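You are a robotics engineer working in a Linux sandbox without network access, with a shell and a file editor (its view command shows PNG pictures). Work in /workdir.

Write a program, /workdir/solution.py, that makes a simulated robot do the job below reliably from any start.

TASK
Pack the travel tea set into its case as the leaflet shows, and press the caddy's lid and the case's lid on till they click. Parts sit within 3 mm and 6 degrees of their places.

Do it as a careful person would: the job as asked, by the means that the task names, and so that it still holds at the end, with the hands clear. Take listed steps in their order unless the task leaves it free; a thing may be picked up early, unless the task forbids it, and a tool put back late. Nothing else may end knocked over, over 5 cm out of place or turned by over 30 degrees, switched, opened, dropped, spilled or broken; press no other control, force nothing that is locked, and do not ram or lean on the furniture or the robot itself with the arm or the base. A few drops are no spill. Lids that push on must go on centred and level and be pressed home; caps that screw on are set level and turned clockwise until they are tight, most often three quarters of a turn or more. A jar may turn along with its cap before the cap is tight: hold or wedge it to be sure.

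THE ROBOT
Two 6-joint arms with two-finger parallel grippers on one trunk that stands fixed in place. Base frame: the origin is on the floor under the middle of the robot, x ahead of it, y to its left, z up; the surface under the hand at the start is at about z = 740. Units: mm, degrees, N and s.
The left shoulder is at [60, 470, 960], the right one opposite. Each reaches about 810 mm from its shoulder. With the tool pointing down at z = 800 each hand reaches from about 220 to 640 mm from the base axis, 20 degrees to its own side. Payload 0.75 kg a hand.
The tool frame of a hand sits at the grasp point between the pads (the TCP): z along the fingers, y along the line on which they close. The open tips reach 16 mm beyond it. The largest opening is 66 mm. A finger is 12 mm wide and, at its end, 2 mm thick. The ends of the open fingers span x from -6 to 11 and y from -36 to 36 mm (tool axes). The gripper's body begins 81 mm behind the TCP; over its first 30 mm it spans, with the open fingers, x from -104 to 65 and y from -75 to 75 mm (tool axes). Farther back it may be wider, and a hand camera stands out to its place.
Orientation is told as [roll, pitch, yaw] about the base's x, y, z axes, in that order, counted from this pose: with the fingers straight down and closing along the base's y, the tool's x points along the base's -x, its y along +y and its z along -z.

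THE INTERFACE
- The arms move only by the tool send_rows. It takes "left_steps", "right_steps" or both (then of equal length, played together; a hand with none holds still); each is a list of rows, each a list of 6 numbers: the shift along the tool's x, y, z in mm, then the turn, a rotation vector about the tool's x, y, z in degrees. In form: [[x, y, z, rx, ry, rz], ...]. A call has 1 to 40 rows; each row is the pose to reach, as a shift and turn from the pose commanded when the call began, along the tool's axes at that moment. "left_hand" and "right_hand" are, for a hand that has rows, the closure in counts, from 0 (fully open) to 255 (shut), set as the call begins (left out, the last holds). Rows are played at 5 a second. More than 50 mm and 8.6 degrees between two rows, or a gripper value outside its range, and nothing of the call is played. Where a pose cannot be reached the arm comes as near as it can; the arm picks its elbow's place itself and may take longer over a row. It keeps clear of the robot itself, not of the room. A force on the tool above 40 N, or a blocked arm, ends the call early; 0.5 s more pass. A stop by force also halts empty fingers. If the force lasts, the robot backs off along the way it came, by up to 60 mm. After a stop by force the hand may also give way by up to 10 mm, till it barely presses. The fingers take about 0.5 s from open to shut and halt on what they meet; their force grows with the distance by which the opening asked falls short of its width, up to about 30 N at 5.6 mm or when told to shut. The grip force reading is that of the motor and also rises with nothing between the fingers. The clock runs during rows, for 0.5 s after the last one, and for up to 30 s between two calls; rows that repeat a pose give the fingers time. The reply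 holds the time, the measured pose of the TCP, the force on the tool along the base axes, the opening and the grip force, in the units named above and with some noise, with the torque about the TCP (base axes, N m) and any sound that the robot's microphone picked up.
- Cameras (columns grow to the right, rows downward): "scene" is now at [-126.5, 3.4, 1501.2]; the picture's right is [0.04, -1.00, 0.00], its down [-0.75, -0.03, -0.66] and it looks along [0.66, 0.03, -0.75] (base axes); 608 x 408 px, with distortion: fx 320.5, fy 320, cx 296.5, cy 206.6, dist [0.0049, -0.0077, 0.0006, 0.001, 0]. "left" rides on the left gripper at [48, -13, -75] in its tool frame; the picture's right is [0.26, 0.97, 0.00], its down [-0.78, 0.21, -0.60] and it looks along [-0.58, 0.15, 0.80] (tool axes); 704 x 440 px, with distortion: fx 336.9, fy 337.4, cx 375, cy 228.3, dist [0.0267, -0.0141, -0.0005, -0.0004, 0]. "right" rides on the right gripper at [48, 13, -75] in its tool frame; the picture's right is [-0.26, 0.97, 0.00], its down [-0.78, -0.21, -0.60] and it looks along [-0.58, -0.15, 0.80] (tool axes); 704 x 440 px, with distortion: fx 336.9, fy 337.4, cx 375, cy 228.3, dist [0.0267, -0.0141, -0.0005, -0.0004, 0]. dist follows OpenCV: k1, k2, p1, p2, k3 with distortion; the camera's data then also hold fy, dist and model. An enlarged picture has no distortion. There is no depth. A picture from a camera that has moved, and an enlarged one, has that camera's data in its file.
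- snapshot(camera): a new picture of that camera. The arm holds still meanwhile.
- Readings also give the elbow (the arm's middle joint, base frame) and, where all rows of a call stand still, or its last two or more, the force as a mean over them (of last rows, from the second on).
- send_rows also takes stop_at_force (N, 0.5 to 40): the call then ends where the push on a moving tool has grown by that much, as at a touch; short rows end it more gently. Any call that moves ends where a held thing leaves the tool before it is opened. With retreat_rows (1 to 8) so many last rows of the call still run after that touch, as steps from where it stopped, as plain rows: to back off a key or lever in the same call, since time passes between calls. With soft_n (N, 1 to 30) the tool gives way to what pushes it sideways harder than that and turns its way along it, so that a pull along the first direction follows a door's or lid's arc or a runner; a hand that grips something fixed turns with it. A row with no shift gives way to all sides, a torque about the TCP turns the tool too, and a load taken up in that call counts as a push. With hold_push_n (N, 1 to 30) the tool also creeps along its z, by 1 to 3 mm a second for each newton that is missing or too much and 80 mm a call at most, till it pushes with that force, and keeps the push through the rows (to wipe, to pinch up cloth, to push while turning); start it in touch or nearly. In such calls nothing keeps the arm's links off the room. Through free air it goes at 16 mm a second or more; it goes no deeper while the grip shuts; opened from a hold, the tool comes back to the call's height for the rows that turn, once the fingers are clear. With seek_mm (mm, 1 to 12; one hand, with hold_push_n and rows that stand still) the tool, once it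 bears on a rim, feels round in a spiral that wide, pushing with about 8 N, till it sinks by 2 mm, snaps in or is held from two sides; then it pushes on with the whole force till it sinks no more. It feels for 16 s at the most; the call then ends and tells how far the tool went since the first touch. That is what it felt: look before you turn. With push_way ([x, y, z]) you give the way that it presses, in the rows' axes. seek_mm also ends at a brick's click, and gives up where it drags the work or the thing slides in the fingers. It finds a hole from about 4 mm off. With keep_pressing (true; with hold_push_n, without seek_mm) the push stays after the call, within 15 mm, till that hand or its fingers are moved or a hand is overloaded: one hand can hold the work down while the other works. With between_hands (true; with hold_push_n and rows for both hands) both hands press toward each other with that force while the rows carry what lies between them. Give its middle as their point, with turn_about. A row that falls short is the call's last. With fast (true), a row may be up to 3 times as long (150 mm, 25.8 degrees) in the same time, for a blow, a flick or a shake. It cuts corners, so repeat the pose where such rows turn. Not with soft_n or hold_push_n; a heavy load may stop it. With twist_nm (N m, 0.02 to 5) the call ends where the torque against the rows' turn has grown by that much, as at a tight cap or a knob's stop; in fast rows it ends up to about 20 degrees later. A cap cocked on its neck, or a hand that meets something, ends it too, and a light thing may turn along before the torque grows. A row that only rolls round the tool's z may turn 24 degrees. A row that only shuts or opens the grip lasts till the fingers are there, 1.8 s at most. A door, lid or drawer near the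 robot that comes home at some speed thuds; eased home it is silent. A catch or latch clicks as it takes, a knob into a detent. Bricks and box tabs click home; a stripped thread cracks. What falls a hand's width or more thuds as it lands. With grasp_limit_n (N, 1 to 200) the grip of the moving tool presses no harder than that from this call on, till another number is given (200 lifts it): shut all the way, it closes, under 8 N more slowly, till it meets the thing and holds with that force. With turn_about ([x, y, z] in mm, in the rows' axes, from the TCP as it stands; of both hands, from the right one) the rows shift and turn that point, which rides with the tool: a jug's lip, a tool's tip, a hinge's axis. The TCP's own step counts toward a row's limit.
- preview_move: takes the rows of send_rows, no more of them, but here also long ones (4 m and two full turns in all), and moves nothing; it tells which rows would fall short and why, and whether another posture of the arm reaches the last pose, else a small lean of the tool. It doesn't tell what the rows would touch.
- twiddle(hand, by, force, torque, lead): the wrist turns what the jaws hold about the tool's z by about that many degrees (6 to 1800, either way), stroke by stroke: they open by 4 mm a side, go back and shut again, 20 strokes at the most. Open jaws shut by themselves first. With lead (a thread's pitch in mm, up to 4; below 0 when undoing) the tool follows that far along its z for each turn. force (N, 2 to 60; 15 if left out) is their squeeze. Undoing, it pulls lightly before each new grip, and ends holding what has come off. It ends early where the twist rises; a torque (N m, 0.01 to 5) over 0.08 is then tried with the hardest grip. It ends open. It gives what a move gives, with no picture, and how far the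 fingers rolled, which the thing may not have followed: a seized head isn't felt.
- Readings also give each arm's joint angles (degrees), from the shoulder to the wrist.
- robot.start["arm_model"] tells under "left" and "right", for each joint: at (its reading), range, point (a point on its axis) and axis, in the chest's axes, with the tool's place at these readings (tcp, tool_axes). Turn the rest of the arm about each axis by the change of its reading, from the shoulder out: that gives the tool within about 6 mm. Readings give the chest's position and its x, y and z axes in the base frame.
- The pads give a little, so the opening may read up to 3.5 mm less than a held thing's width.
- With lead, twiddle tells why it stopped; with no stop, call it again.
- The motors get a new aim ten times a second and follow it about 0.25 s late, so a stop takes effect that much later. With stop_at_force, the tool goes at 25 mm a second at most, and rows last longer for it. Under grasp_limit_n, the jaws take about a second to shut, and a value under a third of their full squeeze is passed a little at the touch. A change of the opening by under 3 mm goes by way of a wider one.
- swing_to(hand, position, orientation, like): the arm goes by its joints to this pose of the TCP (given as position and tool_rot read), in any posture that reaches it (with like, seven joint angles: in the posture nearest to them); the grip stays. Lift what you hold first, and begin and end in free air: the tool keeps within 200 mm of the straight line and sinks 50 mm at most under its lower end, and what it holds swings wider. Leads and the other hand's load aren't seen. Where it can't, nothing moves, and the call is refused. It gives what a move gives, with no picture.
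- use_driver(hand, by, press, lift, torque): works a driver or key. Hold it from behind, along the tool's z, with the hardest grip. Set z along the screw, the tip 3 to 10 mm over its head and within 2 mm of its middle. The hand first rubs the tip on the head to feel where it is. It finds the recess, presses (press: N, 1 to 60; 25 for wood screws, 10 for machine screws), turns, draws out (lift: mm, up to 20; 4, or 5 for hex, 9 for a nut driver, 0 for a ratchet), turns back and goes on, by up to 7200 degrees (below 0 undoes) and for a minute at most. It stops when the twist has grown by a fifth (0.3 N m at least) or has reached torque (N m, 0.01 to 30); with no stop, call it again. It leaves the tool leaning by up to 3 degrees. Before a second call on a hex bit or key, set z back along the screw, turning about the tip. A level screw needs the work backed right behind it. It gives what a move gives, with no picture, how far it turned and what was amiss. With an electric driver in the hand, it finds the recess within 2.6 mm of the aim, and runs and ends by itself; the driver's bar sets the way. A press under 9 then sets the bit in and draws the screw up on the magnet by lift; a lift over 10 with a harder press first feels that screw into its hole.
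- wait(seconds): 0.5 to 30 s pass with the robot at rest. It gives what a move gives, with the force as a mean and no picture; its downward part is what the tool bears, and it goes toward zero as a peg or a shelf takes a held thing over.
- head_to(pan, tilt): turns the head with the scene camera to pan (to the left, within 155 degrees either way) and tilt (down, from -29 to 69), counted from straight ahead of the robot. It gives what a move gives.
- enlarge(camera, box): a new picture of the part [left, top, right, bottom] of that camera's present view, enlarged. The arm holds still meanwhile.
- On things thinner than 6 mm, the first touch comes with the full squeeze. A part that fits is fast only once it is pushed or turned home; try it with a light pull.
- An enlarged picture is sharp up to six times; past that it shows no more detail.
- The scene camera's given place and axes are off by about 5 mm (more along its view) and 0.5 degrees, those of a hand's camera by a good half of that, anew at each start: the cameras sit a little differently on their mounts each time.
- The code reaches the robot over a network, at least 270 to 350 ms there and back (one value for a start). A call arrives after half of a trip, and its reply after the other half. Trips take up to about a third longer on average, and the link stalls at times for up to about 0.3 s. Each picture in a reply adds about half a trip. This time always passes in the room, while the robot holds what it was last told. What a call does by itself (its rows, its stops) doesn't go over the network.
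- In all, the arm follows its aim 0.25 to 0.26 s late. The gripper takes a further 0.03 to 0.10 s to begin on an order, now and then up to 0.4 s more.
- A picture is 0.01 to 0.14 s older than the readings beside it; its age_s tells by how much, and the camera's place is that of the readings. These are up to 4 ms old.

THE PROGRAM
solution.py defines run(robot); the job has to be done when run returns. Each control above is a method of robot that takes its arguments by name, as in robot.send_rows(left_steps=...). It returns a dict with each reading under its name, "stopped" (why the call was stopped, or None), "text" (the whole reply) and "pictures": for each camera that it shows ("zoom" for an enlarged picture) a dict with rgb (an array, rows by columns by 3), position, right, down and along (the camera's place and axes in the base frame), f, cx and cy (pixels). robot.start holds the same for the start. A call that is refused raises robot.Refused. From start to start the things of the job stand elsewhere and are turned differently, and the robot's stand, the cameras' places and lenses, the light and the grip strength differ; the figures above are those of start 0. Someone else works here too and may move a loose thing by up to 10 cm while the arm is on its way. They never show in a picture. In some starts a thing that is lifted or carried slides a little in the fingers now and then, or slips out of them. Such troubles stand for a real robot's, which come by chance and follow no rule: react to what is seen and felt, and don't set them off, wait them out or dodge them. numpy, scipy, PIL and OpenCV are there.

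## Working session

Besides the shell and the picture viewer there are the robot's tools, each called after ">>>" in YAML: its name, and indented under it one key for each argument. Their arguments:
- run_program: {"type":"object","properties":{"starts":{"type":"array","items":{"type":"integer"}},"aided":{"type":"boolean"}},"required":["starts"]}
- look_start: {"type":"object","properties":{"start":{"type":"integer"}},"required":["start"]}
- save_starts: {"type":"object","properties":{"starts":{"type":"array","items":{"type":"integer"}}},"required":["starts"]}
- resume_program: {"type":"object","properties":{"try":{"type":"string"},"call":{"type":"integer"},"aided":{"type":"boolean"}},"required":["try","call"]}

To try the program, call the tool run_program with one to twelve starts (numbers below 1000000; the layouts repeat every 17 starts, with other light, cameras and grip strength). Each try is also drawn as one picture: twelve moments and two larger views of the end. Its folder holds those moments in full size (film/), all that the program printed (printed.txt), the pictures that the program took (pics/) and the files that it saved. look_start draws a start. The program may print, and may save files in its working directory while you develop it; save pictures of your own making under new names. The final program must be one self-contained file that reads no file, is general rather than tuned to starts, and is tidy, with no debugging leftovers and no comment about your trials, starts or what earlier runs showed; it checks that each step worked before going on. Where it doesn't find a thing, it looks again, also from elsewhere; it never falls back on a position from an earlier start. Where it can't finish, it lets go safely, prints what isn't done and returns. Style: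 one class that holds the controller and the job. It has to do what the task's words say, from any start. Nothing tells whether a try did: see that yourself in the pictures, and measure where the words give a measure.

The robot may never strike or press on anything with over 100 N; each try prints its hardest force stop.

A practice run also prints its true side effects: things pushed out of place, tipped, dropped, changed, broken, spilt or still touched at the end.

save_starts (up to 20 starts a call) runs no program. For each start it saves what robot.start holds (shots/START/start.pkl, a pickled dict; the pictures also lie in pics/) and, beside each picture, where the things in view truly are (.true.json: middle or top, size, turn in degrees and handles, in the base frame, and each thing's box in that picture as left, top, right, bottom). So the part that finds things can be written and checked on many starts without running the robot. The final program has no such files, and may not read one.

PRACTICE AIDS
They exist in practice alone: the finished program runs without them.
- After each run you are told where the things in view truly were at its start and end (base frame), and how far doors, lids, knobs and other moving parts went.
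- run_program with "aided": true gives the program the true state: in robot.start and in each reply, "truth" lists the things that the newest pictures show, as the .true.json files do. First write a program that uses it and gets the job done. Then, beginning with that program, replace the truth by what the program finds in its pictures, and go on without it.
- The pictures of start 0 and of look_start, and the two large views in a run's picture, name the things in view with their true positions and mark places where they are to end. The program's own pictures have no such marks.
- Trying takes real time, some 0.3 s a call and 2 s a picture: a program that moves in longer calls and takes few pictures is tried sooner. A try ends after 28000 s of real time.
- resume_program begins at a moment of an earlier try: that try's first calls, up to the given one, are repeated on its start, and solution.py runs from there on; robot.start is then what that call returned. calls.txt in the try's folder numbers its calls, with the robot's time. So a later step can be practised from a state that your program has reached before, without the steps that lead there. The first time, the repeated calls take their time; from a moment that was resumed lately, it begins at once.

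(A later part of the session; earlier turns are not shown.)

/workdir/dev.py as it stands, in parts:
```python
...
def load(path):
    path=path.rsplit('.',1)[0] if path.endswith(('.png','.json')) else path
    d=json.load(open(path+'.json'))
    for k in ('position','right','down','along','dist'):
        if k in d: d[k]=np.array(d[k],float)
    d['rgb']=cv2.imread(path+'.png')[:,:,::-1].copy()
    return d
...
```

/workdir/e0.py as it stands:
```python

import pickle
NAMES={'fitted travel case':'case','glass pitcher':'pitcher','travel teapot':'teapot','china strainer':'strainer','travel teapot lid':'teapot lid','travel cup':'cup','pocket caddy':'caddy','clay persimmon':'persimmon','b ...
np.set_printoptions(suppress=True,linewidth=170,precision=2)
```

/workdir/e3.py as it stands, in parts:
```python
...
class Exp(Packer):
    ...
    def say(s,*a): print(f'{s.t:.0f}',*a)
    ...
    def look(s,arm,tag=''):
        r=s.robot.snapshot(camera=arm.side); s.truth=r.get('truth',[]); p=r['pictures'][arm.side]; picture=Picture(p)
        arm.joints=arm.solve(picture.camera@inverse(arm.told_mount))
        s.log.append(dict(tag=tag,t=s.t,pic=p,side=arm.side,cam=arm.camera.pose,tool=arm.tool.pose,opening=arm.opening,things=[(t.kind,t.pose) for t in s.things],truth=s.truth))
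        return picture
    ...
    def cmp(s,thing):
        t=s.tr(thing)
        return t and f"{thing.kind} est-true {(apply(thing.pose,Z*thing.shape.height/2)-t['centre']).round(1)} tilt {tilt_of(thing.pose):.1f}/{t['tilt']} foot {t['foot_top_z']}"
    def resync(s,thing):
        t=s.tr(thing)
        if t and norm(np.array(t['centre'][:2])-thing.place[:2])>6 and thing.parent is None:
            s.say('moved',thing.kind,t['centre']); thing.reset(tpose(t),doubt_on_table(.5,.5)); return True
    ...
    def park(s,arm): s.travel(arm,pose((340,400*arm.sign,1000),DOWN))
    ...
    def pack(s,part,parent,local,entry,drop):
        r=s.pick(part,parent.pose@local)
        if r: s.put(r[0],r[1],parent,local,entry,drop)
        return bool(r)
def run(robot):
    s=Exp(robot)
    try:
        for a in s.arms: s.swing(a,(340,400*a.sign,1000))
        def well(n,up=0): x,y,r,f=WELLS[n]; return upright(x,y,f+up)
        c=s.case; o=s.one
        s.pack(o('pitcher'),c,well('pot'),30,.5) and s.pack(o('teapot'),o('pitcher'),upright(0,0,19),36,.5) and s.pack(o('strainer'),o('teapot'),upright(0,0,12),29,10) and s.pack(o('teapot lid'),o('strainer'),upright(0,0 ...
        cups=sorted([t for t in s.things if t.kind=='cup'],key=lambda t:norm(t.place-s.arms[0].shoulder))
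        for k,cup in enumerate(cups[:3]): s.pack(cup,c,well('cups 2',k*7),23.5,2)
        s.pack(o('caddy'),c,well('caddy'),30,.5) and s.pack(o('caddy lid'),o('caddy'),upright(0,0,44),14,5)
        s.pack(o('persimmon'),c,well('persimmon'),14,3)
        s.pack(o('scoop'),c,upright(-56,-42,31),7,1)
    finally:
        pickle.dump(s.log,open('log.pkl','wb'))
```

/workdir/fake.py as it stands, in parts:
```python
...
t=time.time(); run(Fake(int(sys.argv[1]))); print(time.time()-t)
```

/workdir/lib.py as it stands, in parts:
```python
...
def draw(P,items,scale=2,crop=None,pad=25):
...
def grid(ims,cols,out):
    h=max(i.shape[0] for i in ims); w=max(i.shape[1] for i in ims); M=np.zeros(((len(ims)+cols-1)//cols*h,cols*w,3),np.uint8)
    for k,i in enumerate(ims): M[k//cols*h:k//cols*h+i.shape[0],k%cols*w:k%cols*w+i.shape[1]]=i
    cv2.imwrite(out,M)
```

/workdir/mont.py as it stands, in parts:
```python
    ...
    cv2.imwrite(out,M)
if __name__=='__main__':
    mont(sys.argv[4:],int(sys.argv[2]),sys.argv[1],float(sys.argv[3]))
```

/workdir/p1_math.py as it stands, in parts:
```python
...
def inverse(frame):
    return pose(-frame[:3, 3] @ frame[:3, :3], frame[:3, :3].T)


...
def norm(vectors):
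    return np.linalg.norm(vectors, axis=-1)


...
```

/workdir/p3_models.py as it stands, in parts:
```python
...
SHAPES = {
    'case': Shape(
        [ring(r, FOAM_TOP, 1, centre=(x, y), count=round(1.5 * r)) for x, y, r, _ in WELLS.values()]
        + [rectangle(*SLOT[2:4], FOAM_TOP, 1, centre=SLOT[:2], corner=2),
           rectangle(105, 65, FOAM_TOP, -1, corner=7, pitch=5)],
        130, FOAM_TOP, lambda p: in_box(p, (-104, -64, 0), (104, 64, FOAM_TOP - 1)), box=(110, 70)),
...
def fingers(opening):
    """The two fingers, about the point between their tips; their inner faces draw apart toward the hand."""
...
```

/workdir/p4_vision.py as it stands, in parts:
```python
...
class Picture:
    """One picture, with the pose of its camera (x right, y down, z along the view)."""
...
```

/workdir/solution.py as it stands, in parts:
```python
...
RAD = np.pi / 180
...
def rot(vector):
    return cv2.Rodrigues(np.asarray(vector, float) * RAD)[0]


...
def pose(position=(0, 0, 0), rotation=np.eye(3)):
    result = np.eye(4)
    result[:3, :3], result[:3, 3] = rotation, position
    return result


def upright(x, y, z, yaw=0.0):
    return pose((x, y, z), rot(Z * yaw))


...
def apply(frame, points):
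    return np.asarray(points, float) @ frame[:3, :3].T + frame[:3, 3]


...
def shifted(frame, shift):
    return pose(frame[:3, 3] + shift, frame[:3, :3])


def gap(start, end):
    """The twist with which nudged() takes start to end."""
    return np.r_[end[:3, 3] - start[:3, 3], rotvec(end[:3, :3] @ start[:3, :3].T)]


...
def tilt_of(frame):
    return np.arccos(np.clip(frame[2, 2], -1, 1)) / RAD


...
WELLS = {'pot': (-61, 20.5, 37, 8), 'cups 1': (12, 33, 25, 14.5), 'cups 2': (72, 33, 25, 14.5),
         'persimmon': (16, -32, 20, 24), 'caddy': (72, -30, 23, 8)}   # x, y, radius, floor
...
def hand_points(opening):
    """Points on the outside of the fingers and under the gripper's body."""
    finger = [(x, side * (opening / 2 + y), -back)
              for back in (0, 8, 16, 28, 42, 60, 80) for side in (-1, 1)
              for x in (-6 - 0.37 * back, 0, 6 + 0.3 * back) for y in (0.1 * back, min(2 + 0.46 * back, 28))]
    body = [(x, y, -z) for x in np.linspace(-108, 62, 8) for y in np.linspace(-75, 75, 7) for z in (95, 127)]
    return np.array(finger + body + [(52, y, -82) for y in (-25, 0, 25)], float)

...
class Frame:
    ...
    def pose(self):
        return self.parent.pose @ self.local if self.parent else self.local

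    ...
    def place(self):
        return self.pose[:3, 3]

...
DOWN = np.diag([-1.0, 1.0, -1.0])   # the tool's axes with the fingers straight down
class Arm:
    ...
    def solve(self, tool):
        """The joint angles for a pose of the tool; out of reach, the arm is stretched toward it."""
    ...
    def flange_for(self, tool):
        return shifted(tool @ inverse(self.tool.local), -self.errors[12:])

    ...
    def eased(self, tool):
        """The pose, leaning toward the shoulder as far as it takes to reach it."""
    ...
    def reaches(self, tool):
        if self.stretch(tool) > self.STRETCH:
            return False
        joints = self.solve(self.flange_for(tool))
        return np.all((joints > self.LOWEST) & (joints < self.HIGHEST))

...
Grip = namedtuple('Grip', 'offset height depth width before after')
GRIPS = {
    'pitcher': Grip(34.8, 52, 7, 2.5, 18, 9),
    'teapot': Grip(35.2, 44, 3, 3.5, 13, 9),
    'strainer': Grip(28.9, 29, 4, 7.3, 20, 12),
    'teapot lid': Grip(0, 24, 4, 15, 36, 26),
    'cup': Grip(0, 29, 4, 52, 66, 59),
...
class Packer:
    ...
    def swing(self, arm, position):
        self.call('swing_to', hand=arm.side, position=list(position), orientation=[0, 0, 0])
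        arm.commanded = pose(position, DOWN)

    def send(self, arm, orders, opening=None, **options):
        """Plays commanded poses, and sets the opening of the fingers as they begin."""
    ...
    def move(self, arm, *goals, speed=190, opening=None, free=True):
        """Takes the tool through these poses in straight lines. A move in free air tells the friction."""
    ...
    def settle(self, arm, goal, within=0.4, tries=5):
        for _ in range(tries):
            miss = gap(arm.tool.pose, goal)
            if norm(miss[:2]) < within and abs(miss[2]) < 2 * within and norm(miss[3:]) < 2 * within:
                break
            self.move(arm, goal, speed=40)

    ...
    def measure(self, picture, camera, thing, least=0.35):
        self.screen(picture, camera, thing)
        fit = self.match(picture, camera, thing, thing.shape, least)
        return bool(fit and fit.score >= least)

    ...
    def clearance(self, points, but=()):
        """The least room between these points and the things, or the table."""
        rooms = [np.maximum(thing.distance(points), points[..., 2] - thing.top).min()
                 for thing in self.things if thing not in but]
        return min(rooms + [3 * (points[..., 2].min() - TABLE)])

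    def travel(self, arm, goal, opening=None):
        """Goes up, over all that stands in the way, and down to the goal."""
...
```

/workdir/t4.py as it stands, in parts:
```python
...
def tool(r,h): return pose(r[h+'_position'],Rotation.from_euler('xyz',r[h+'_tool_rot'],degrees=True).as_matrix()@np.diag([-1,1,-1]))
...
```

```bash
cd /workdir && head -58 runs/010_start8/printed.txt | cut -c1-230
```

```text
4 pitcher right lean (0, -1) 6
20  seen True True miss [ 0.21  0.34 -0.63  0.12 -0.04  0.09] width 2.7 tool moved [-0.01  0.01 -0.  ]
22  held True width 2.6 in hand [-0.35  0.    0.13 -0.83  0.24  0.08] pitcher est-true [-1.  -0.5  0.6] tilt 0.9/1 foot [761.0, 817.0]
34  at entry [True, True] [True, True] [-0.36 -0.01 -0.7   0.05  0.   -0.01] pitcher est-true [-0.3  2.1 -1.8] tilt 0.0/2 foot [781.0, 839.0] case est-true [-0.  -0.1  0. ] tilt 0.0/0 foot [740.0, 778.0]
38  down [-0.56 -0.41 -1.8 ] [0.25 0.94 0.48] pitcher est-true [ 0.4  0.2 -0.7] tilt 0.2/1 foot [748.0, 804.0]
44  after True [-0.37 -0.24  0.23 -0.07 -0.34  0.  ] pitcher est-true [0.5 0.5 0.7] tilt 0.4/0 foot [748.0, 803.0] case est-true [-0.   0.9  0. ] tilt 0.0/0 foot [740.0, 778.0]
44 teapot right lean (0, -1) 5
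57  seen True True miss [0.36 0.53 0.55 0.16 0.07 0.14] width 2.8 tool moved [-0.02  0.13  0.08]
59  held True width 2.8 in hand [-1.03 -0.7   0.78  0.15  0.33  0.06] teapot est-true [-0.8 -0.3  0.1] tilt 0.4/1 foot [763.0, 810.0]
73  at entry [True, True, False] [True, True, True] [-0.28  0.03 -0.32 -0.08  0.09 -0.07] teapot est-true [-0.1  0.4 -2.4] tilt 0.5/1 foot [807.0, 855.0] case est-true [-0.   0.9  0. ] tilt 0.0/0 foot [740.0, 778.0]
77  down [0.8  0.2  0.59] [0.79 0.48 1.84] teapot est-true [ 0.1  0.1 -1.1] tilt 0.4/0 foot [767.0, 813.0]
83  after True [-0.17 -0.09 -0.38  0.12 -0.06  0.  ] teapot est-true [ 0.4  0.3 -0.3] tilt 0.5/0 foot [767.0, 813.0] case est-true [-0.   0.9  0. ] tilt 0.0/0 foot [740.0, 778.0]
83 strainer right lean (0, -1) 6
105  seen True True miss [-0.42  0.15 -0.09  0.01  0.07  0.22] width 6.7 tool moved [-0.14  0.52  0.09]
107  held True width 6.7 in hand [-0.27 -0.35 -0.15  0.03  1.02 -0.  ] strainer est-true [-0.7 -0.2  0.1] tilt 0.8/0 foot [765.0, 796.0]
123  at entry [True, True, False] [True, True, True] [ 0.09 -0.58 -2.11 -0.18 -0.04 -0.12] strainer est-true [ 1.5  0.9 -0.1] tilt 0.5/1 foot [811.0, 844.0] case est-true [0.  0.8 0.1] tilt 0.0/0 foot [740.0, 778.0]
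127  down [ 0.29 -0.39 -4.21] [1.19 0.62 0.26] strainer est-true [0.9 0.9 1.2] tilt 0.3/2 foot [786.0, 819.0]
133  after True [ 0.65  0.52 -0.24 -0.27  0.21 -0.  ] strainer est-true [1.6 1.3 0.4] tilt 0.6/0 foot [778.0, 808.0] case est-true [0.  0.8 0.1] tilt 0.0/0 foot [740.0, 778.0]
133 teapot lid left lean (7, 1) 5
151  seen True True miss [ 0.32  0.54  0.44 -0.09 -0.06  0.04] width 16.2 tool moved [ 0.21 -0.23 -0.  ]
153  held True width 16.2 in hand [ 0.82 -0.33  0.14 -0.46 -0.15  0.14] teapot lid est-true [ 0.9 -0.2  0.3] tilt 0.4/0 foot [763.0, 791.0]
166  at entry [True, True, False] [True, True, True] [ 0.33  0.15  0.38  0.06 -0.14  0.02] teapot lid est-true [ 1.1  2.1 -8. ] tilt 0.5/1 foot [821.0, 850.0] case est-true [0.  1.  0.1] tilt 0.0/0 foot [740.0, 778.0]
169  down [-0.51 -0.03 -0.03] [-0.14  0.04  0.96] teapot lid est-true [ 0.9  1.3 -0.1] tilt 0.6/0 foot [802.0, 830.0]
175  after True [-0.19 -0.61  0.06  0.46  0.05 -0.  ] teapot lid est-true [1.  1.6 0.4] tilt 1.0/0 foot [802.0, 829.0] case est-true [0.1 1.  0.1] tilt 0.0/0 foot [740.0, 778.0]
175 cup left lean (0, 1) 0
182 moved cup [281.0, 452.0, 755.0]
182 cup left lean (0, 1) 0
194  seen True True miss [ 0.17 -0.2  -0.6  -0.03  0.1  -0.08] width 49.9 tool moved [ 0.07 -0.52  0.  ]
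196  held True width 49.9 in hand [ 0.32  0.17  0.11 -0.78  0.3  -0.04] cup est-true [ 0.2  0.1 -0. ] tilt 0.9/0 foot [765.0, 795.0]
210  at entry [True, True] [True, True] [ 0.12 -0.19  0.13  0.03 -0.04  0.06] cup est-true [-0.1  2.  -6.2] tilt 0.1/0 foot [786.0, 817.0] case est-true [-0.1  1.1 -0. ] tilt 0.0/0 foot [740.0, 778.0]
213  down [ 0.61 -1.14  1.49] [ 0.26 -0.49  0.87] cup est-true [-0.3  0.8 -0.2] tilt 0.1/0 foot [756.0, 786.0]
219  after True [-0.13  0.23 -0.75  0.41 -0.55  0.  ] cup est-true [-0.2  0.6 -0.3] tilt 0.7/0 foot [754.0, 784.0] case est-true [-0.1  1.1 -0. ] tilt 0.0/0 foot [740.0, 778.0]
219 cup left lean (0, 1) 0
235  seen True True miss [-0.01  0.45 -0.53 -0.34  0.14 -0.03] width 50.7 tool moved [ 0.12 -0.01 -0.03]
237  held True width 50.7 in hand [-0.1  -0.24 -0.23 -0.4   0.2   0.01] cup est-true [-0.5  0.5 -0.1] tilt 0.4/0 foot [765.0, 795.0]
252  at entry [True, True] [True, True] [-0.09 -0.18  0.66 -0.04  0.09 -0.07] cup est-true [ 2.1  0.9 -3.6] tilt 0.1/0 foot [790.0, 820.0] case est-true [-0.2  1.   0. ] tilt 0.0/0 foot [740.0, 778.0]
256  down [ 1.4  -0.84  2.27] [ 0.84 -0.36 -0.56] cup est-true [ 0.3  0.3 -0.1] tilt 0.0/0 foot [764.0, 794.0]
262  after True [-0.26 -0.3   0.81 -0.25 -0.1  -0.  ] cup est-true [ 1.2  0.4 -1.6] tilt 0.3/0 foot [764.0, 794.0] case est-true [-0.1  0.9  0. ] tilt 0.0/0 foot [740.0, 778.0]
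262 cup left lean (0, 1) 0
278  seen True True miss [ 0.29 -0.11 -0.16 -0.05  0.03 -0.05] width 50.8 tool moved [ 0.01 -0.09  0.  ]
280  held True width 50.8 in hand [-0.01  0.36  0.13 -0.66  0.12 -0.  ] cup est-true [-0.   0.7 -0.3] tilt 0.7/0 foot [765.0, 795.0]
291  at entry [True, True] [True, True] [ 0.06  0.2  -0.54  0.07 -0.02 -0.05] cup est-true [ 0.  -0.7 -2.2] tilt 0.0/0 foot [797.0, 827.0] case est-true [-0.1  0.8  0.2] tilt 0.0/0 foot [740.0, 778.0]
294  down [ 1.31 -1.1   1.16] [-0.6   0.49 -2.89] cup est-true [ 1.   0.3 -0.1] tilt 0.2/1 foot [773.0, 804.0]
300  after False [0. 0. 0. 0. 0. 0.] cup est-true [0.1 1.5 4.7] tilt 0.0/0 foot [764.0, 794.0] case est-true [-0.1  0.8  0.2] tilt 0.0/0 foot [740.0, 778.0]
300 caddy left lean (0, 1) 0
314  seen True True miss [-0.23  0.64 -0.06 -0.09 -0.02 -0.24] width 41.8 tool moved [ 0.04  0.17 -0.22]
315  held True width 41.8 in hand [-0.2  -0.02  1.83 -0.02  0.55  0.  ] caddy est-true [ 0.1  0.  -1. ] tilt 0.5/0 foot [765.0, 823.0]
332  at entry [True, True] [True, True] [-1.12  1.06 -0.79  0.22  0.28 -0.11] caddy est-true [ 3.  -1.2 -2. ] tilt 0.4/1 foot [782.0, 841.0] case est-true [-0.2  0.8  0.2] tilt 0.0/0 foot [740.0, 778.0]
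335  down [ 0.66 -0.84  1.67] [ 0.49 -0.62 -0.13] caddy est-true [0.5 0.9 0.8] tilt 0.3/1 foot [748.0, 807.0]
341  after True [-0.17 -0.13 -0.04  0.22 -0.37  0.  ] caddy est-true [0.1 0.6 0.1] tilt 0.4/0 foot [748.0, 806.0] case est-true [-0.2  0.8  0.2] tilt 0.0/0 foot [740.0, 778.0]
341 caddy lid left lean (0, 1) 0
357  seen True False miss [-0.6  -0.    0.29  0.01  0.08  0.17] width 43.5 tool moved [-0.13 -0.01 -0.09]
359  held True width 43.5 in hand [-0.2   0.22  2.66  0.24  0.41 -0.01] caddy lid est-true [ 0.7  1.1 -2.5] tilt 0.4/0 foot [766.0, 782.0]
376  at entry [True, True, False] [False, True, True] [-0.03 -0.01 -0.79 -0.02  0.01  0.09] caddy lid est-true [ 1.4  0.3 -1.8] tilt 0.6/1 foot [811.0, 828.0] case est-true [-0.2  0.7  0.3] tilt 0.0/0 foot [740.0, 778.0]
379  down [ 0.77 -0.53  1.49] [-0.12  0.11 -2.67] caddy lid est-true [0.5 0.8 0.5] tilt 0.4/1 foot [800.0, 816.0]
385  after True [-0.21 -1.39  0.82  0.44 -0.06  0.  ] caddy lid est-true [ 1.8 -0.5 -5.5] tilt 1.1/0 foot [799.0, 815.0] case est-true [-0.2  0.7  0.3] tilt 0.0/0 foot [740.0, 778.0]
385 persimmon left lean (0, 1) 2
402  seen True True miss [-0.28 -0.3  -0.66 -0.09 -0.03 -0.14] width 35.9 tool moved [ 0.31 -0.15  0.09]
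```

View /workdir/runs/010_start8/film.png

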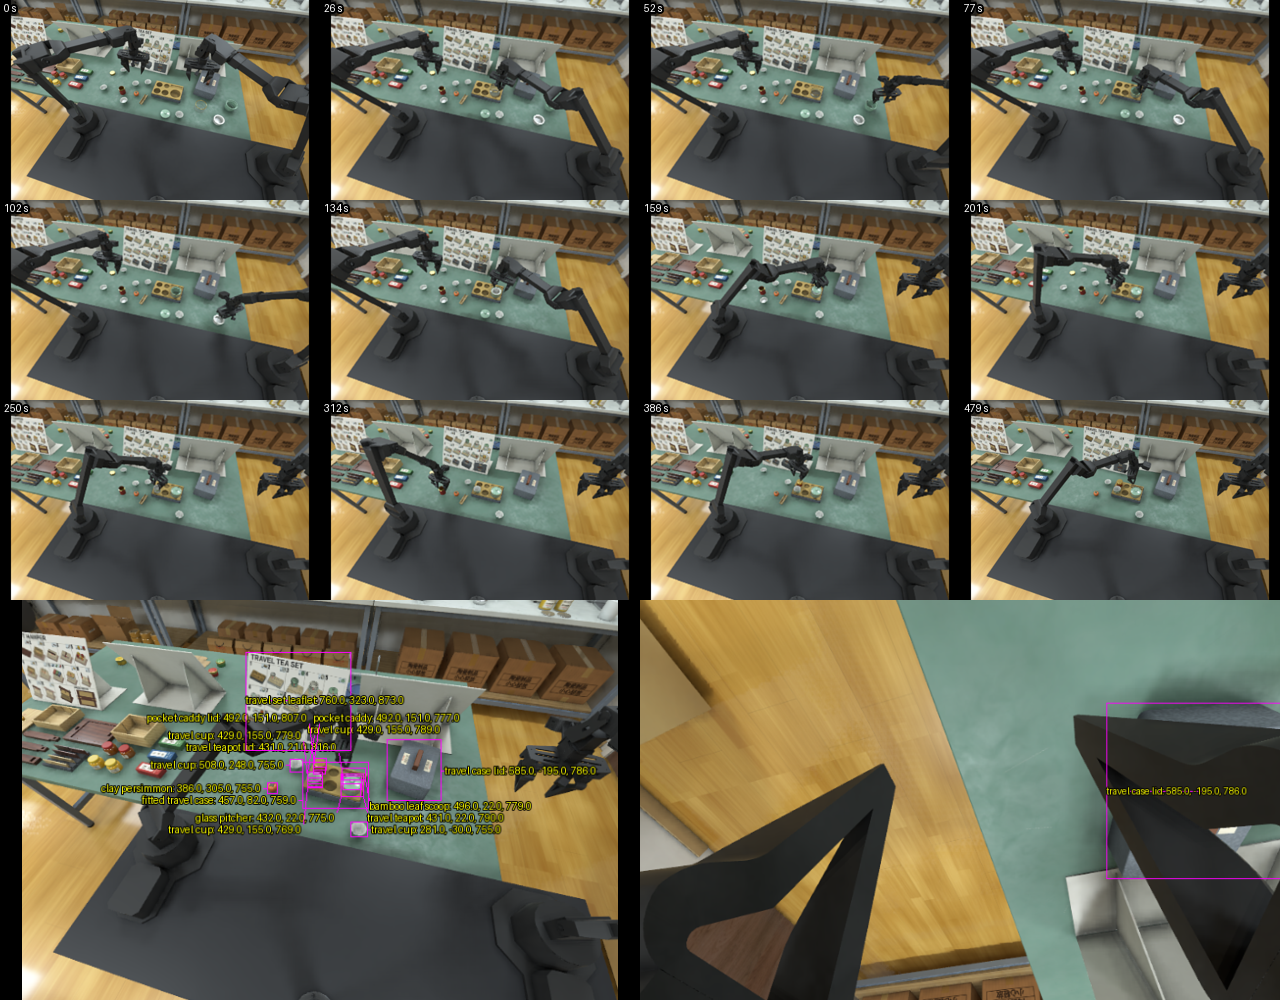

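```bash
cd /workdir
cat > show.py <<'E'
from lib import *
import sys
def show(run,tags,crop=420,cols=4,over=True):
    L=pickle.load(open(f'runs/{run}/log.pkl','rb')); ims=[]
    for e in L:
        for tag in tags:
            tag,*k=tag.split(':')
            if e['tag']!=tag: continue
            kind=k[0] if k else tag.split(' ',1)[1]
            P=Picture(e['pic']); back=inverse(e['cam']); P.screens=[(fingers(e['opening']),back@e['tool'])]
            T=min([p for n,p in e['things'] if n==kind],key=lambda p:norm(p[:3,3]-e['tool'][:3,3]))
            im=draw(P,[(SHAPES[kind],back@T,(255,0,255))],4,crop); cv2.putText(im,tag,(3,14),0,.5,(255,255,255)); ims.append(im)
    grid(ims,cols,'v/a.png')
if __name__=='__main__': show(sys.argv[1],sys.argv[2:])
E
OMP_NUM_THREADS=1 python show.py 010_start8 'far caddy' 'near caddy' 'held caddy' 'after caddy' 'far caddy lid' 'near caddy lid' 'held caddy lid' 'after caddy lid' 'far persimmon' 'near persimmon' 'near scoop' 'held scoop'
```

```text
(no output)
```

View /workdir/v/a.png

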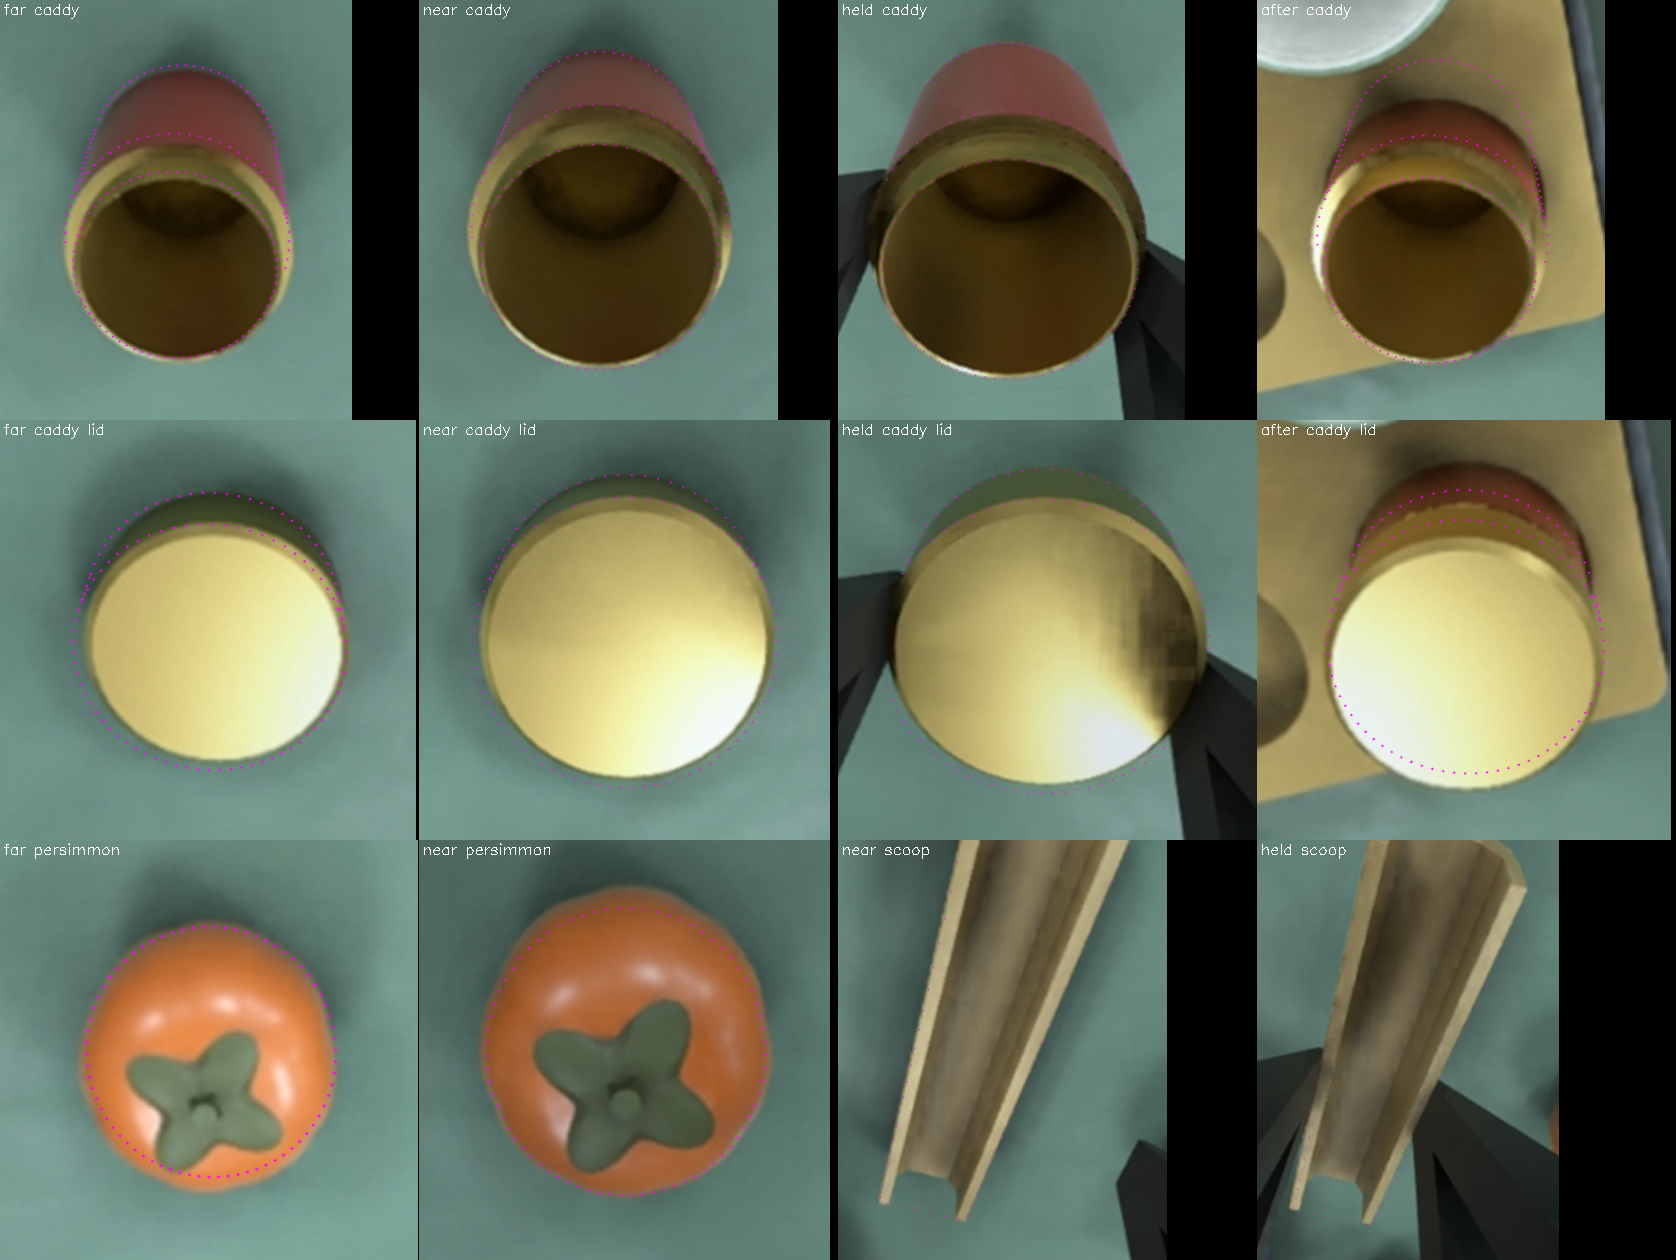

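```bash
cd /workdir && python - <<'E'
s=open('e3.py').read()
open('e3b.py','w').write(s[:s.index('def run(')])
E
cat > e4.py <<'E'
def photos(s,arm,t,n=6,dist=150,tilts=(10,45)):
    mid=apply(t.pose,Z*t.shape.height*.5); got=0
    for tilt in tilts:
      for az in range(0,360,360//n):
        eye=rot(Z*az)@np.array([np.sin(tilt*RAD),0,np.cos(tilt*RAD)])
        best=None
        for roll in range(0,360,20):
            R=rot(Z*az)@rot(Y*tilt)@DOWN@rot(Z*roll); C=pose(mid+eye*dist,R@rot(-X*12)); T=C@inverse(arm.camera.local)
            if not arm.reaches(T) or s.clearance(apply(T,hand_points(66)))<20 or apply(T,hand_points(66))[:,0].max()>690: continue
            c=tilt_of(T@pose(rotation=DOWN))+abs(arm.solve(arm.flange_for(T))[5])*.2
            if best is None or c<best[0]: best=(c,T)
        if best and best[0]<75:
            s.travel(arm,best[1]); s.send(arm,[arm.commanded]); P=s.look(arm,'photo '+t.kind); s.resync(t)
            for o in s.things:
                if o.kind in('cup','case','teapot','strainer') and norm(o.place-t.place)<220: s.resync(o); s.measure(P,arm.camera,o,.55)
            s.log[-1]['cam2']=arm.camera.pose; got+=1
    s.say('photos',t.kind,got)
def run(robot):
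    s=Exp(robot); L,R=s.arms; o=s.one; c=s.case
    def well(n,up=0): x,y,r,f=WELLS[n]; return upright(x,y,f+up)
    def press(arm,spot,depths):
        T=pose(spot,DOWN); T=arm.eased(T); s.travel(arm,shifted(T,Z*10),opening=0); s.settle(arm,shifted(T,Z*2))
        for d in depths:
            r=s.move(arm,shifted(T,-Z*d),speed=60,free=False)
            s.say(' press',d,gap(T,arm.tool.pose),r[arm.side+'_wrist_force'],arm.joints-arm.solve(arm.commanded))
            if r['stopped']: s.swing(arm,arm.tool.place+Z*80); break
        s.move(arm,shifted(T,Z*60),opening=66,free=False)
    try:
        for a in s.arms: s.swing(a,(340,400*a.sign,1000))
        x=round(c.place[0])
        if x==525:
            photos(s,L,o('cup'),3,170,(20,)); 
            for k in('caddy','caddy lid','persimmon'): photos(s,L,o(k),4,140)
            s.park(L); photos(s,R,o('teapot'),4,170,(20,)); photos(s,R,o('scoop'),8,140); photos(s,R,o('case lid'),8,250,(10,35,55))
        else:
            s.pack(o('caddy'),c,well('caddy'),30,.5) and s.pack(o('caddy lid'),o('caddy'),upright(0,0,51),7,.5)
            press(L,apply(o('caddy').pose,Z*67),(2,5,10,15,20,25,30,40))
            s.look(L,'pressed caddy lid'); s.say(s.cmp(o('caddy lid')))
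            GRIPS['persimmon']=Grip(0,12,3,38,56,43)
            s.pack(o('persimmon'),c,well('persimmon'),14,6.5)
            s.pack(o('case lid'),c,upright(0,0,30),10,0)
            s.look(R,'x case lid'); s.say(s.cmp(o('case lid')))
            press(R,apply(o('case lid').pose,Z*92),(2,5,10,15,20,25,30,40,50,60))
            s.look(R,'x case lid'); s.say(s.cmp(o('case lid')))
    finally:
        pickle.dump(s.log,open('log.pkl','wb'))
E
cat p[0-9]_*.py e0.py e3b.py e4.py > solution.py; cd /tmp; for k in 0 8; do OMP_NUM_THREADS=1 python /workdir/fake.py $k 2>&1 | grep -Ev '^[0-9]+  ' | tail -30; done
```

```text
13 photos cup 2
37 photos caddy 4
77 photos caddy lid 8
114 photos persimmon 7
143 photos teapot 4
195 photos scoop 11
268 photos case lid 17
8.200234413146973
0 caddy left lean (0, 1) 0
39 caddy lid left lean (0, 1) 0
89 caddy lid est-true [ -58.3 -420.7   59. ] tilt 0.0/0 foot [740.0, 756.0]
89 persimmon left lean (0, 1) 1
126 case lid right lean (35, 1) 130
178 case lid est-true [-126.  278.   30.] tilt 0.0/0 foot [740.0, 832.0]
201 case lid est-true [-126.  278.   30.] tilt 0.0/0 foot [740.0, 832.0]
4.535850524902344
```

>>> run_program:
  starts: [0,8]
  aided: true

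```text
start 0: the program ran to its end; ended at 261 s after 177 calls; force stops 0; side effects: none; picture: runs/011_start0/film.png
truly, at the start (base frame, mm): fitted travel case middle [525.0, -20.0, 759.0], turned -90.0 degrees; glass pitcher middle [369.0, -205.0, 767.0], turned -94.0 degrees; travel teapot middle [378.0, -345.0, 763.0], turned -100.0 degrees; china strainer middle [418.0, -506.0, 755.0], turned -179.0 degrees; travel teapot lid middle [352.0, -73.0, 754.0], turned -162.0 degrees; travel cup middle [652.0, 153.0, 755.0], turned 75.0 degrees; travel cup middle [426.0, 393.0, 755.0], turned -159.0 degrees; travel cup middle [525.0, 281.0, 755.0], turned -41.0 degrees; travel cup middle [372.0, 109.0, 755.0], turned -96.0 degrees; travel cup middle [316.0, 384.0, 755.0], turned -176.0 degrees; travel cup middle [522.0, 387.0, 755.0], turned 65.0 degrees; pocket caddy middle [323.0, 227.0, 769.0], turned -166.0 degrees; clay persimmon middle [375.0, 42.0, 755.0], turned 166.0 degrees; bamboo leaf scoop middle [296.0, -252.0, 748.0], turned -100.0 degrees; pocket caddy lid middle [441.0, 250.0, 748.0], turned -180.0 degrees; travel case lid middle [582.0, -300.0, 786.0], turned 158.0 degrees
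truly, at the end (base frame, mm): fitted travel case middle [525.0, -20.0, 759.0], turned -90.0 degrees; glass pitcher middle [366.0, -197.0, 767.0], turned -115.0 degrees; travel teapot middle [378.0, -345.0, 763.0], turned -100.0 degrees; china strainer middle [418.0, -506.0, 755.0], turned -179.0 degrees; travel teapot lid middle [352.0, -73.0, 754.0], turned -162.0 degrees; travel cup middle [621.0, 207.0, 755.0], turned 77.0 degrees; travel cup middle [426.0, 393.0, 755.0], turned -159.0 degrees; travel cup middle [525.0, 281.0, 755.0], turned -41.0 degrees; travel cup middle [372.0, 109.0, 755.0], turned -96.0 degrees; travel cup middle [316.0, 384.0, 755.0], turned -176.0 degrees; travel cup middle [522.0, 387.0, 755.0], turned 65.0 degrees; pocket caddy middle [323.0, 227.0, 769.0], turned -166.0 degrees; clay persimmon middle [375.0, 42.0, 755.0], turned 166.0 degrees; bamboo leaf scoop middle [283.0, -254.0, 748.0], turned -83.0 degrees; pocket caddy lid middle [441.0, 250.0, 748.0], turned -180.0 degrees; travel case lid middle [582.0, -300.0, 786.0], turned 158.0 degrees
10 moved cup [621.0, 207.0, 755.0]
15 photos cup 2
38 photos caddy 4
67 photos caddy lid 8
85 photos persimmon 5
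112 photos teapot 4
156 photos scoop 11
260 photos case lid 17

start 8: the program crashed; ended at 238 s after 147 calls; force stops 2, the hardest at 49 N; side effects: none; picture: runs/011_start8/film.png
truly, at the start (base frame, mm): fitted travel case middle [459.0, 83.0, 759.0], turned 87.0 degrees; glass pitcher middle [372.0, -157.0, 767.0], turned 40.0 degrees; travel teapot middle [430.0, -357.0, 763.0], turned -104.0 degrees; china strainer middle [303.0, -277.0, 755.0], turned 105.0 degrees; travel teapot lid middle [275.0, 62.0, 754.0], turned 168.0 degrees; travel cup middle [591.0, 487.0, 755.0], turned -14.0 degrees; travel cup middle [375.0, 560.0, 755.0], turned 22.0 degrees; travel cup middle [508.0, 248.0, 755.0], turned 9.0 degrees; travel cup middle [281.0, -30.0, 755.0], turned 85.0 degrees; travel cup middle [472.0, 338.0, 755.0], turned 26.0 degrees; travel cup middle [300.0, 365.0, 755.0], turned 97.0 degrees; pocket caddy middle [378.0, 409.0, 769.0], turned 94.0 degrees; clay persimmon middle [385.0, 303.0, 755.0], turned -46.0 degrees; bamboo leaf scoop middle [353.0, 237.0, 748.0], turned 168.0 degrees; pocket caddy lid middle [551.0, 574.0, 748.0], turned -68.0 degrees; travel case lid middle [585.0, -195.0, 786.0], turned -12.0 degrees
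truly, at the end (base frame, mm): fitted travel case middle [460.0, 83.0, 759.0], turned 87.0 degrees; glass pitcher middle [372.0, -157.0, 767.0], turned 40.0 degrees; travel teapot middle [430.0, -357.0, 763.0], turned -104.0 degrees; china strainer middle [303.0, -277.0, 755.0], turned 105.0 degrees; travel teapot lid middle [275.0, 62.0, 754.0], turned 168.0 degrees; travel cup middle [591.0, 487.0, 755.0], turned -14.0 degrees; travel cup middle [375.0, 560.0, 755.0], turned 22.0 degrees; travel cup middle [508.0, 248.0, 755.0], turned 9.0 degrees; travel cup middle [281.0, -30.0, 755.0], turned 85.0 degrees; travel cup middle [472.0, 338.0, 755.0], turned 26.0 degrees; travel cup middle [300.0, 365.0, 755.0], turned 97.0 degrees; pocket caddy middle [494.0, 153.0, 777.0], turned 74.0 degrees; clay persimmon middle [493.0, 96.0, 779.0], turned -93.0 degrees; bamboo leaf scoop middle [353.0, 237.0, 748.0], turned 168.0 degrees; pocket caddy lid middle [494.0, 153.0, 807.0], turned -107.0 degrees; travel case lid middle [470.0, 82.0, 820.0], turned 86.0 degrees
 1.4  0.3] tilt 0.1/0 foot [740.0, 778.0]
205 case lid est-true [-5.8 -0.9 -4.7] tilt 1.0/3 foot [770.0, 872.0]
220  press 2 [ 1.65  3.85 10.24  1.34 -0.75  0.1 ] [9.0, 11.2, 15.0] [-0.09  0.44 -0.9   0.2   0.38 -0.02]
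222  press 5 [ 1.98  3.66 10.21  1.32 -1.02  0.07] [3.5, 3.7, 14.6] [-0.05  0.16 -0.86  0.01  0.48  0.07]
224  press 10 [ 2.34  4.07 10.13  1.73 -1.12  0.02] [-12.3, -16.9, 8.5] [-0.1  -0.32 -0.72  0.11  0.44  0.05]
226  press 15 [ 2.97  5.49  9.9   2.16 -1.4   0.03] [-8.6, -10.3, 13.4] [-0.07 -0.53 -1.05  0.12  0.47  0.07]
228  press 20 [ 3.83  6.9  10.15  2.7  -1.61  0.01] [3.8, 5.6, 21.3] [-0.1  -0.79 -1.35  0.28  0.47  0.05]
230  press 25 [ 4.32  7.57 10.33  3.06 -1.98  0.04] [-1.1, -1.5, 18.1] [-0.08 -1.37 -1.03  0.28  0.17  0.04]
232  press 30 [ 5.23  7.64  8.95  3.15 -2.11 -0.04] [-0.7, -1.0, 22.3] [-0.12 -1.52 -1.36  0.13  0.5   0.09]
235  press 40 [ 5.82  9.83  9.07  3.97 -2.65 -0.04] [-12.7, -16.8, 20.3] [-0.06 -2.48 -1.08  0.15  0.25  0.16]
237 stopped stopped in row 8 (right hand): the force on the tool passed its limit at 47 N (the readings are from after the stop); the commanded pose is now the measured one
237  press 50 [ 4.64 15.36 13.46  5.22 -3.31  0.23] [-3.5, -3.5, 0.1] [ 0.24 -3.41 -1.42  0.34  0.13  0.16]
Traceback (most recent call last):
  File "solution.py", line 948, in run
    press(R,apply(o('case lid').pose,Z*92),(2,5,10,15,20,25,30,40,50,60))
    ~~~~~^^^^^^^^^^^^^^^^^^^^^^^^^^^^^^^^^^^^^^^^^^^^^^^^^^^^^^^^^^^^^^^^
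  File "solution.py", line 931, in press
    if r['stopped']: s.swing(arm,arm.tool.place+Z*80); break
                     ~~~~~~~^^^^^^^^^^^^^^^^^^^^^^^^^
  File "solution.py", line 679, in swing
    self.call('swing_to', hand=arm.side, position=list(position), orientation=[0, 0, 0])
    ~~~~~~~~~^^^^^^^^^^^^^^^^^^^^^^^^^^^^^^^^^^^^^^^^^^^^^^^^^^^^^^^^^^^^^^^^^^^^^^^^^^^
  File "solution.py", line 824, in call
    r=super().call(c,**a); s.t=r['time']; s.last=r
  File "solution.py", line 671, in call
    reply = getattr(self.robot, control)(**arguments)
Refused: it found no way there; nothing moved
```

```bash
cd /workdir && sed -n 7,42p runs/011_start8/printed.txt | cut -c1-250; cat > t9.py <<'E'
from lib import *
L=pickle.load(open(f'runs/011_start0/log.pkl','rb'))
E=[e for e in L if e['tag']=='photo case lid']; ims=[]
for e in E[::2]:
    im=e['pic']['rgb'][:,:,::-1].copy(); ims.append(im[:, 60:660])
grid(ims,3,'v/a.png')
E
OMP_NUM_THREADS=1 python t9.py
```

```text
45 caddy lid left lean (0, 1) 0
61  seen True True miss [ 0.54  0.74  0.32  0.15 -0.24 -0.04] width 43.5 tool moved [ 0.33  0.02 -0.01]
63  held True width 43.5 in hand [-0.23 -0.33  0.86 -0.06  0.23 -0.05] caddy lid est-true [-0.6 -0.2 -1. ] tilt 0.1/0 foot [765.0, 781.0]
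80  at entry [True, True, False] [True, True, True] [-0.37  0.68 -0.72  0.1   0.06  0.08] caddy lid est-true [ 0.5 -1.8 -5.8] tilt 1.2/1 foot [814.0, 831.0] case est-true [-0.3 -0.1  0.3] tilt 0.1/0 foot [740.0, 778.0]
83  down [ 1.36 -0.36  1.18] [0.32 0.03 0.1 ] caddy lid est-true [ 0.9 -0.2 -2. ] tilt 1.3/1 foot [800.0, 817.0]
89  after True [ 0.34 -0.37 -0.43  0.5   0.16 -0.  ] caddy lid est-true [ 0.9 -0.9 -1.1] tilt 1.8/0 foot [799.0, 815.0] case est-true [-0.3 -0.1  0.3] tilt 0.1/0 foot [740.0, 778.0]
101  press 2 [ 0.99 -0.65  2.63 -0.22 -0.19  0.15] [-10.5, 7.3, -0.1] [-0.06  0.9  -0.14 -0.01  0.51  0.1 ]
103  press 5 [ 1.53 -1.52  2.09 -0.42 -0.33  0.06] [-6.0, 5.0, 5.5] [-0.1   0.71 -0.29  0.01  0.6  -0.01]
105  press 10 [ 2.38 -2.29  2.09 -0.72 -0.73  0.06] [4.2, -3.0, 14.0] [-0.04  0.15 -0.23  0.02  0.62 -0.  ]
106  press 15 [ 2.43 -2.22  2.07 -0.82 -0.84  0.07] [-13.2, 8.7, 12.8] [-0.06 -0.4  -0.21  0.04  0.99 -0.01]
108  press 20 [ 2.84 -2.46  1.97 -1.04 -1.13  0.02] [-5.6, 3.5, 20.9] [-0.07 -1.01 -0.04  0.11  1.08 -0.07]
110  press 25 [ 3.37 -2.83  1.75 -1.24 -1.28 -0.01] [-9.0, 5.5, 25.2] [-0.1  -1.48  0.    0.13  1.39 -0.16]
112  press 30 [ 3.93 -3.4   2.02 -1.43 -1.52 -0.01] [-15.7, 11.9, 26.3] [-0.09 -2.03 -0.01  0.21  1.65 -0.15]
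114 stopped stopped in row 5 (left hand): the force on the tool passed its limit at 49 N (the readings are from after the stop); the commanded pose is now the measured one
114  press 40 [ 4.9  -4.15  3.29 -1.68 -1.87 -0.08] [-2.5, 3.6, 1.1] [-0.08 -3.15 -0.18  0.13  2.51 -0.2 ]
117 caddy lid est-true [-0.1 -0.9 -1.1] tilt 1.8/0 foot [799.0, 815.0]
117 persimmon left lean (0, 1) 1
132  seen True False miss [ 0.26  0.39 -0.11  0.02  0.01 -0.11] width 35.2 tool moved [ 0.23 -0.15  0.09]
134  held True width 35.2 in hand [ 0.63 -0.05 -0.18 -0.43 -0.83 -0.05] persimmon est-true [-0.4 -0.7 -0.4] tilt 1.2/0 foot [766.0, 796.0]
145  at entry [False, True] [True, True] [ 0.03  0.12  0.11  0.02 -0.06  0.  ] persimmon est-true [ 0.4  2.4 -5.8] tilt 0.1/0 foot [786.0, 816.0] case est-true [-0.4  1.4  0.3] tilt 0.0/0 foot [740.0, 778.0]
148  down [ 0.5  -0.35  2.14] [-0.02  0.15  0.07] persimmon est-true [-0.8 -0.  -3.3] tilt 0.0/0 foot [774.0, 804.0]
154  after True [-0.88 -0.6   0.78  0.23 -0.31  0.  ] persimmon est-true [-0.9  0.5  1.1] tilt 0.4/0 foot [764.0, 794.0] case est-true [-0.4  1.4  0.3] tilt 0.0/0 foot [740.0, 778.0]
154 case lid right lean (35, 1) 130
175  seen True True miss [-1.26 -0.73 -1.99 -0.35  0.17  0.31] width 17.1 tool moved [-0.02 -0.11 -0.01]
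177  held True width 17.1 in hand [-0.2   0.83 -0.22  0.61 -0.45 -0.15] case lid est-true [-1.1  0.1 -0.4] tilt 1.0/1 foot [756.0, 850.0]
196  at entry [False] [False] [-1.29 -1.06  0.64 -0.92  1.07  0.11] case lid est-true [-2.4  2.   2.6] tilt 1.4/1 foot [777.0, 872.0] case est-true [-0.4  1.4  0.3] tilt 0.0/0 foot [740.0, 778.0]
199  down [-1.68 -1.2  -5.66] [ -3.26  -2.11 -10.73] case lid est-true [-1.  -0.6  3.2] tilt 1.9/2 foot [774.0, 873.0]
205  after True [ 0.02  0.04  0.04  0.84 -0.4  -0.89] case lid est-true [-5.8 -0.9 -4.7] tilt 1.0/3 foot [770.0, 872.0] case est-true [-0.5  1.4  0.3] tilt 0.1/0 foot [740.0, 778.0]
205 case lid est-true [-5.8 -0.9 -4.7] tilt 1.0/3 foot [770.0, 872.0]
220  press 2 [ 1.65  3.85 10.24  1.34 -0.75  0.1 ] [9.0, 11.2, 15.0] [-0.09  0.44 -0.9   0.2   0.38 -0.02]
222  press 5 [ 1.98  3.66 10.21  1.32 -1.02  0.07] [3.5, 3.7, 14.6] [-0.05  0.16 -0.86  0.01  0.48  0.07]
224  press 10 [ 2.34  4.07 10.13  1.73 -1.12  0.02] [-12.3, -16.9, 8.5] [-0.1  -0.32 -0.72  0.11  0.44  0.05]
226  press 15 [ 2.97  5.49  9.9   2.16 -1.4   0.03] [-8.6, -10.3, 13.4] [-0.07 -0.53 -1.05  0.12  0.47  0.07]
228  press 20 [ 3.83  6.9  10.15  2.7  -1.61  0.01] [3.8, 5.6, 21.3] [-0.1  -0.79 -1.35  0.28  0.47  0.05]
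230  press 25 [ 4.32  7.57 10.33  3.06 -1.98  0.04] [-1.1, -1.5, 18.1] [-0.08 -1.37 -1.03  0.28  0.17  0.04]
232  press 30 [ 5.23  7.64  8.95  3.15 -2.11 -0.04] [-0.7, -1.0, 22.3] [-0.12 -1.52 -1.36  0.13  0.5   0.09]
```

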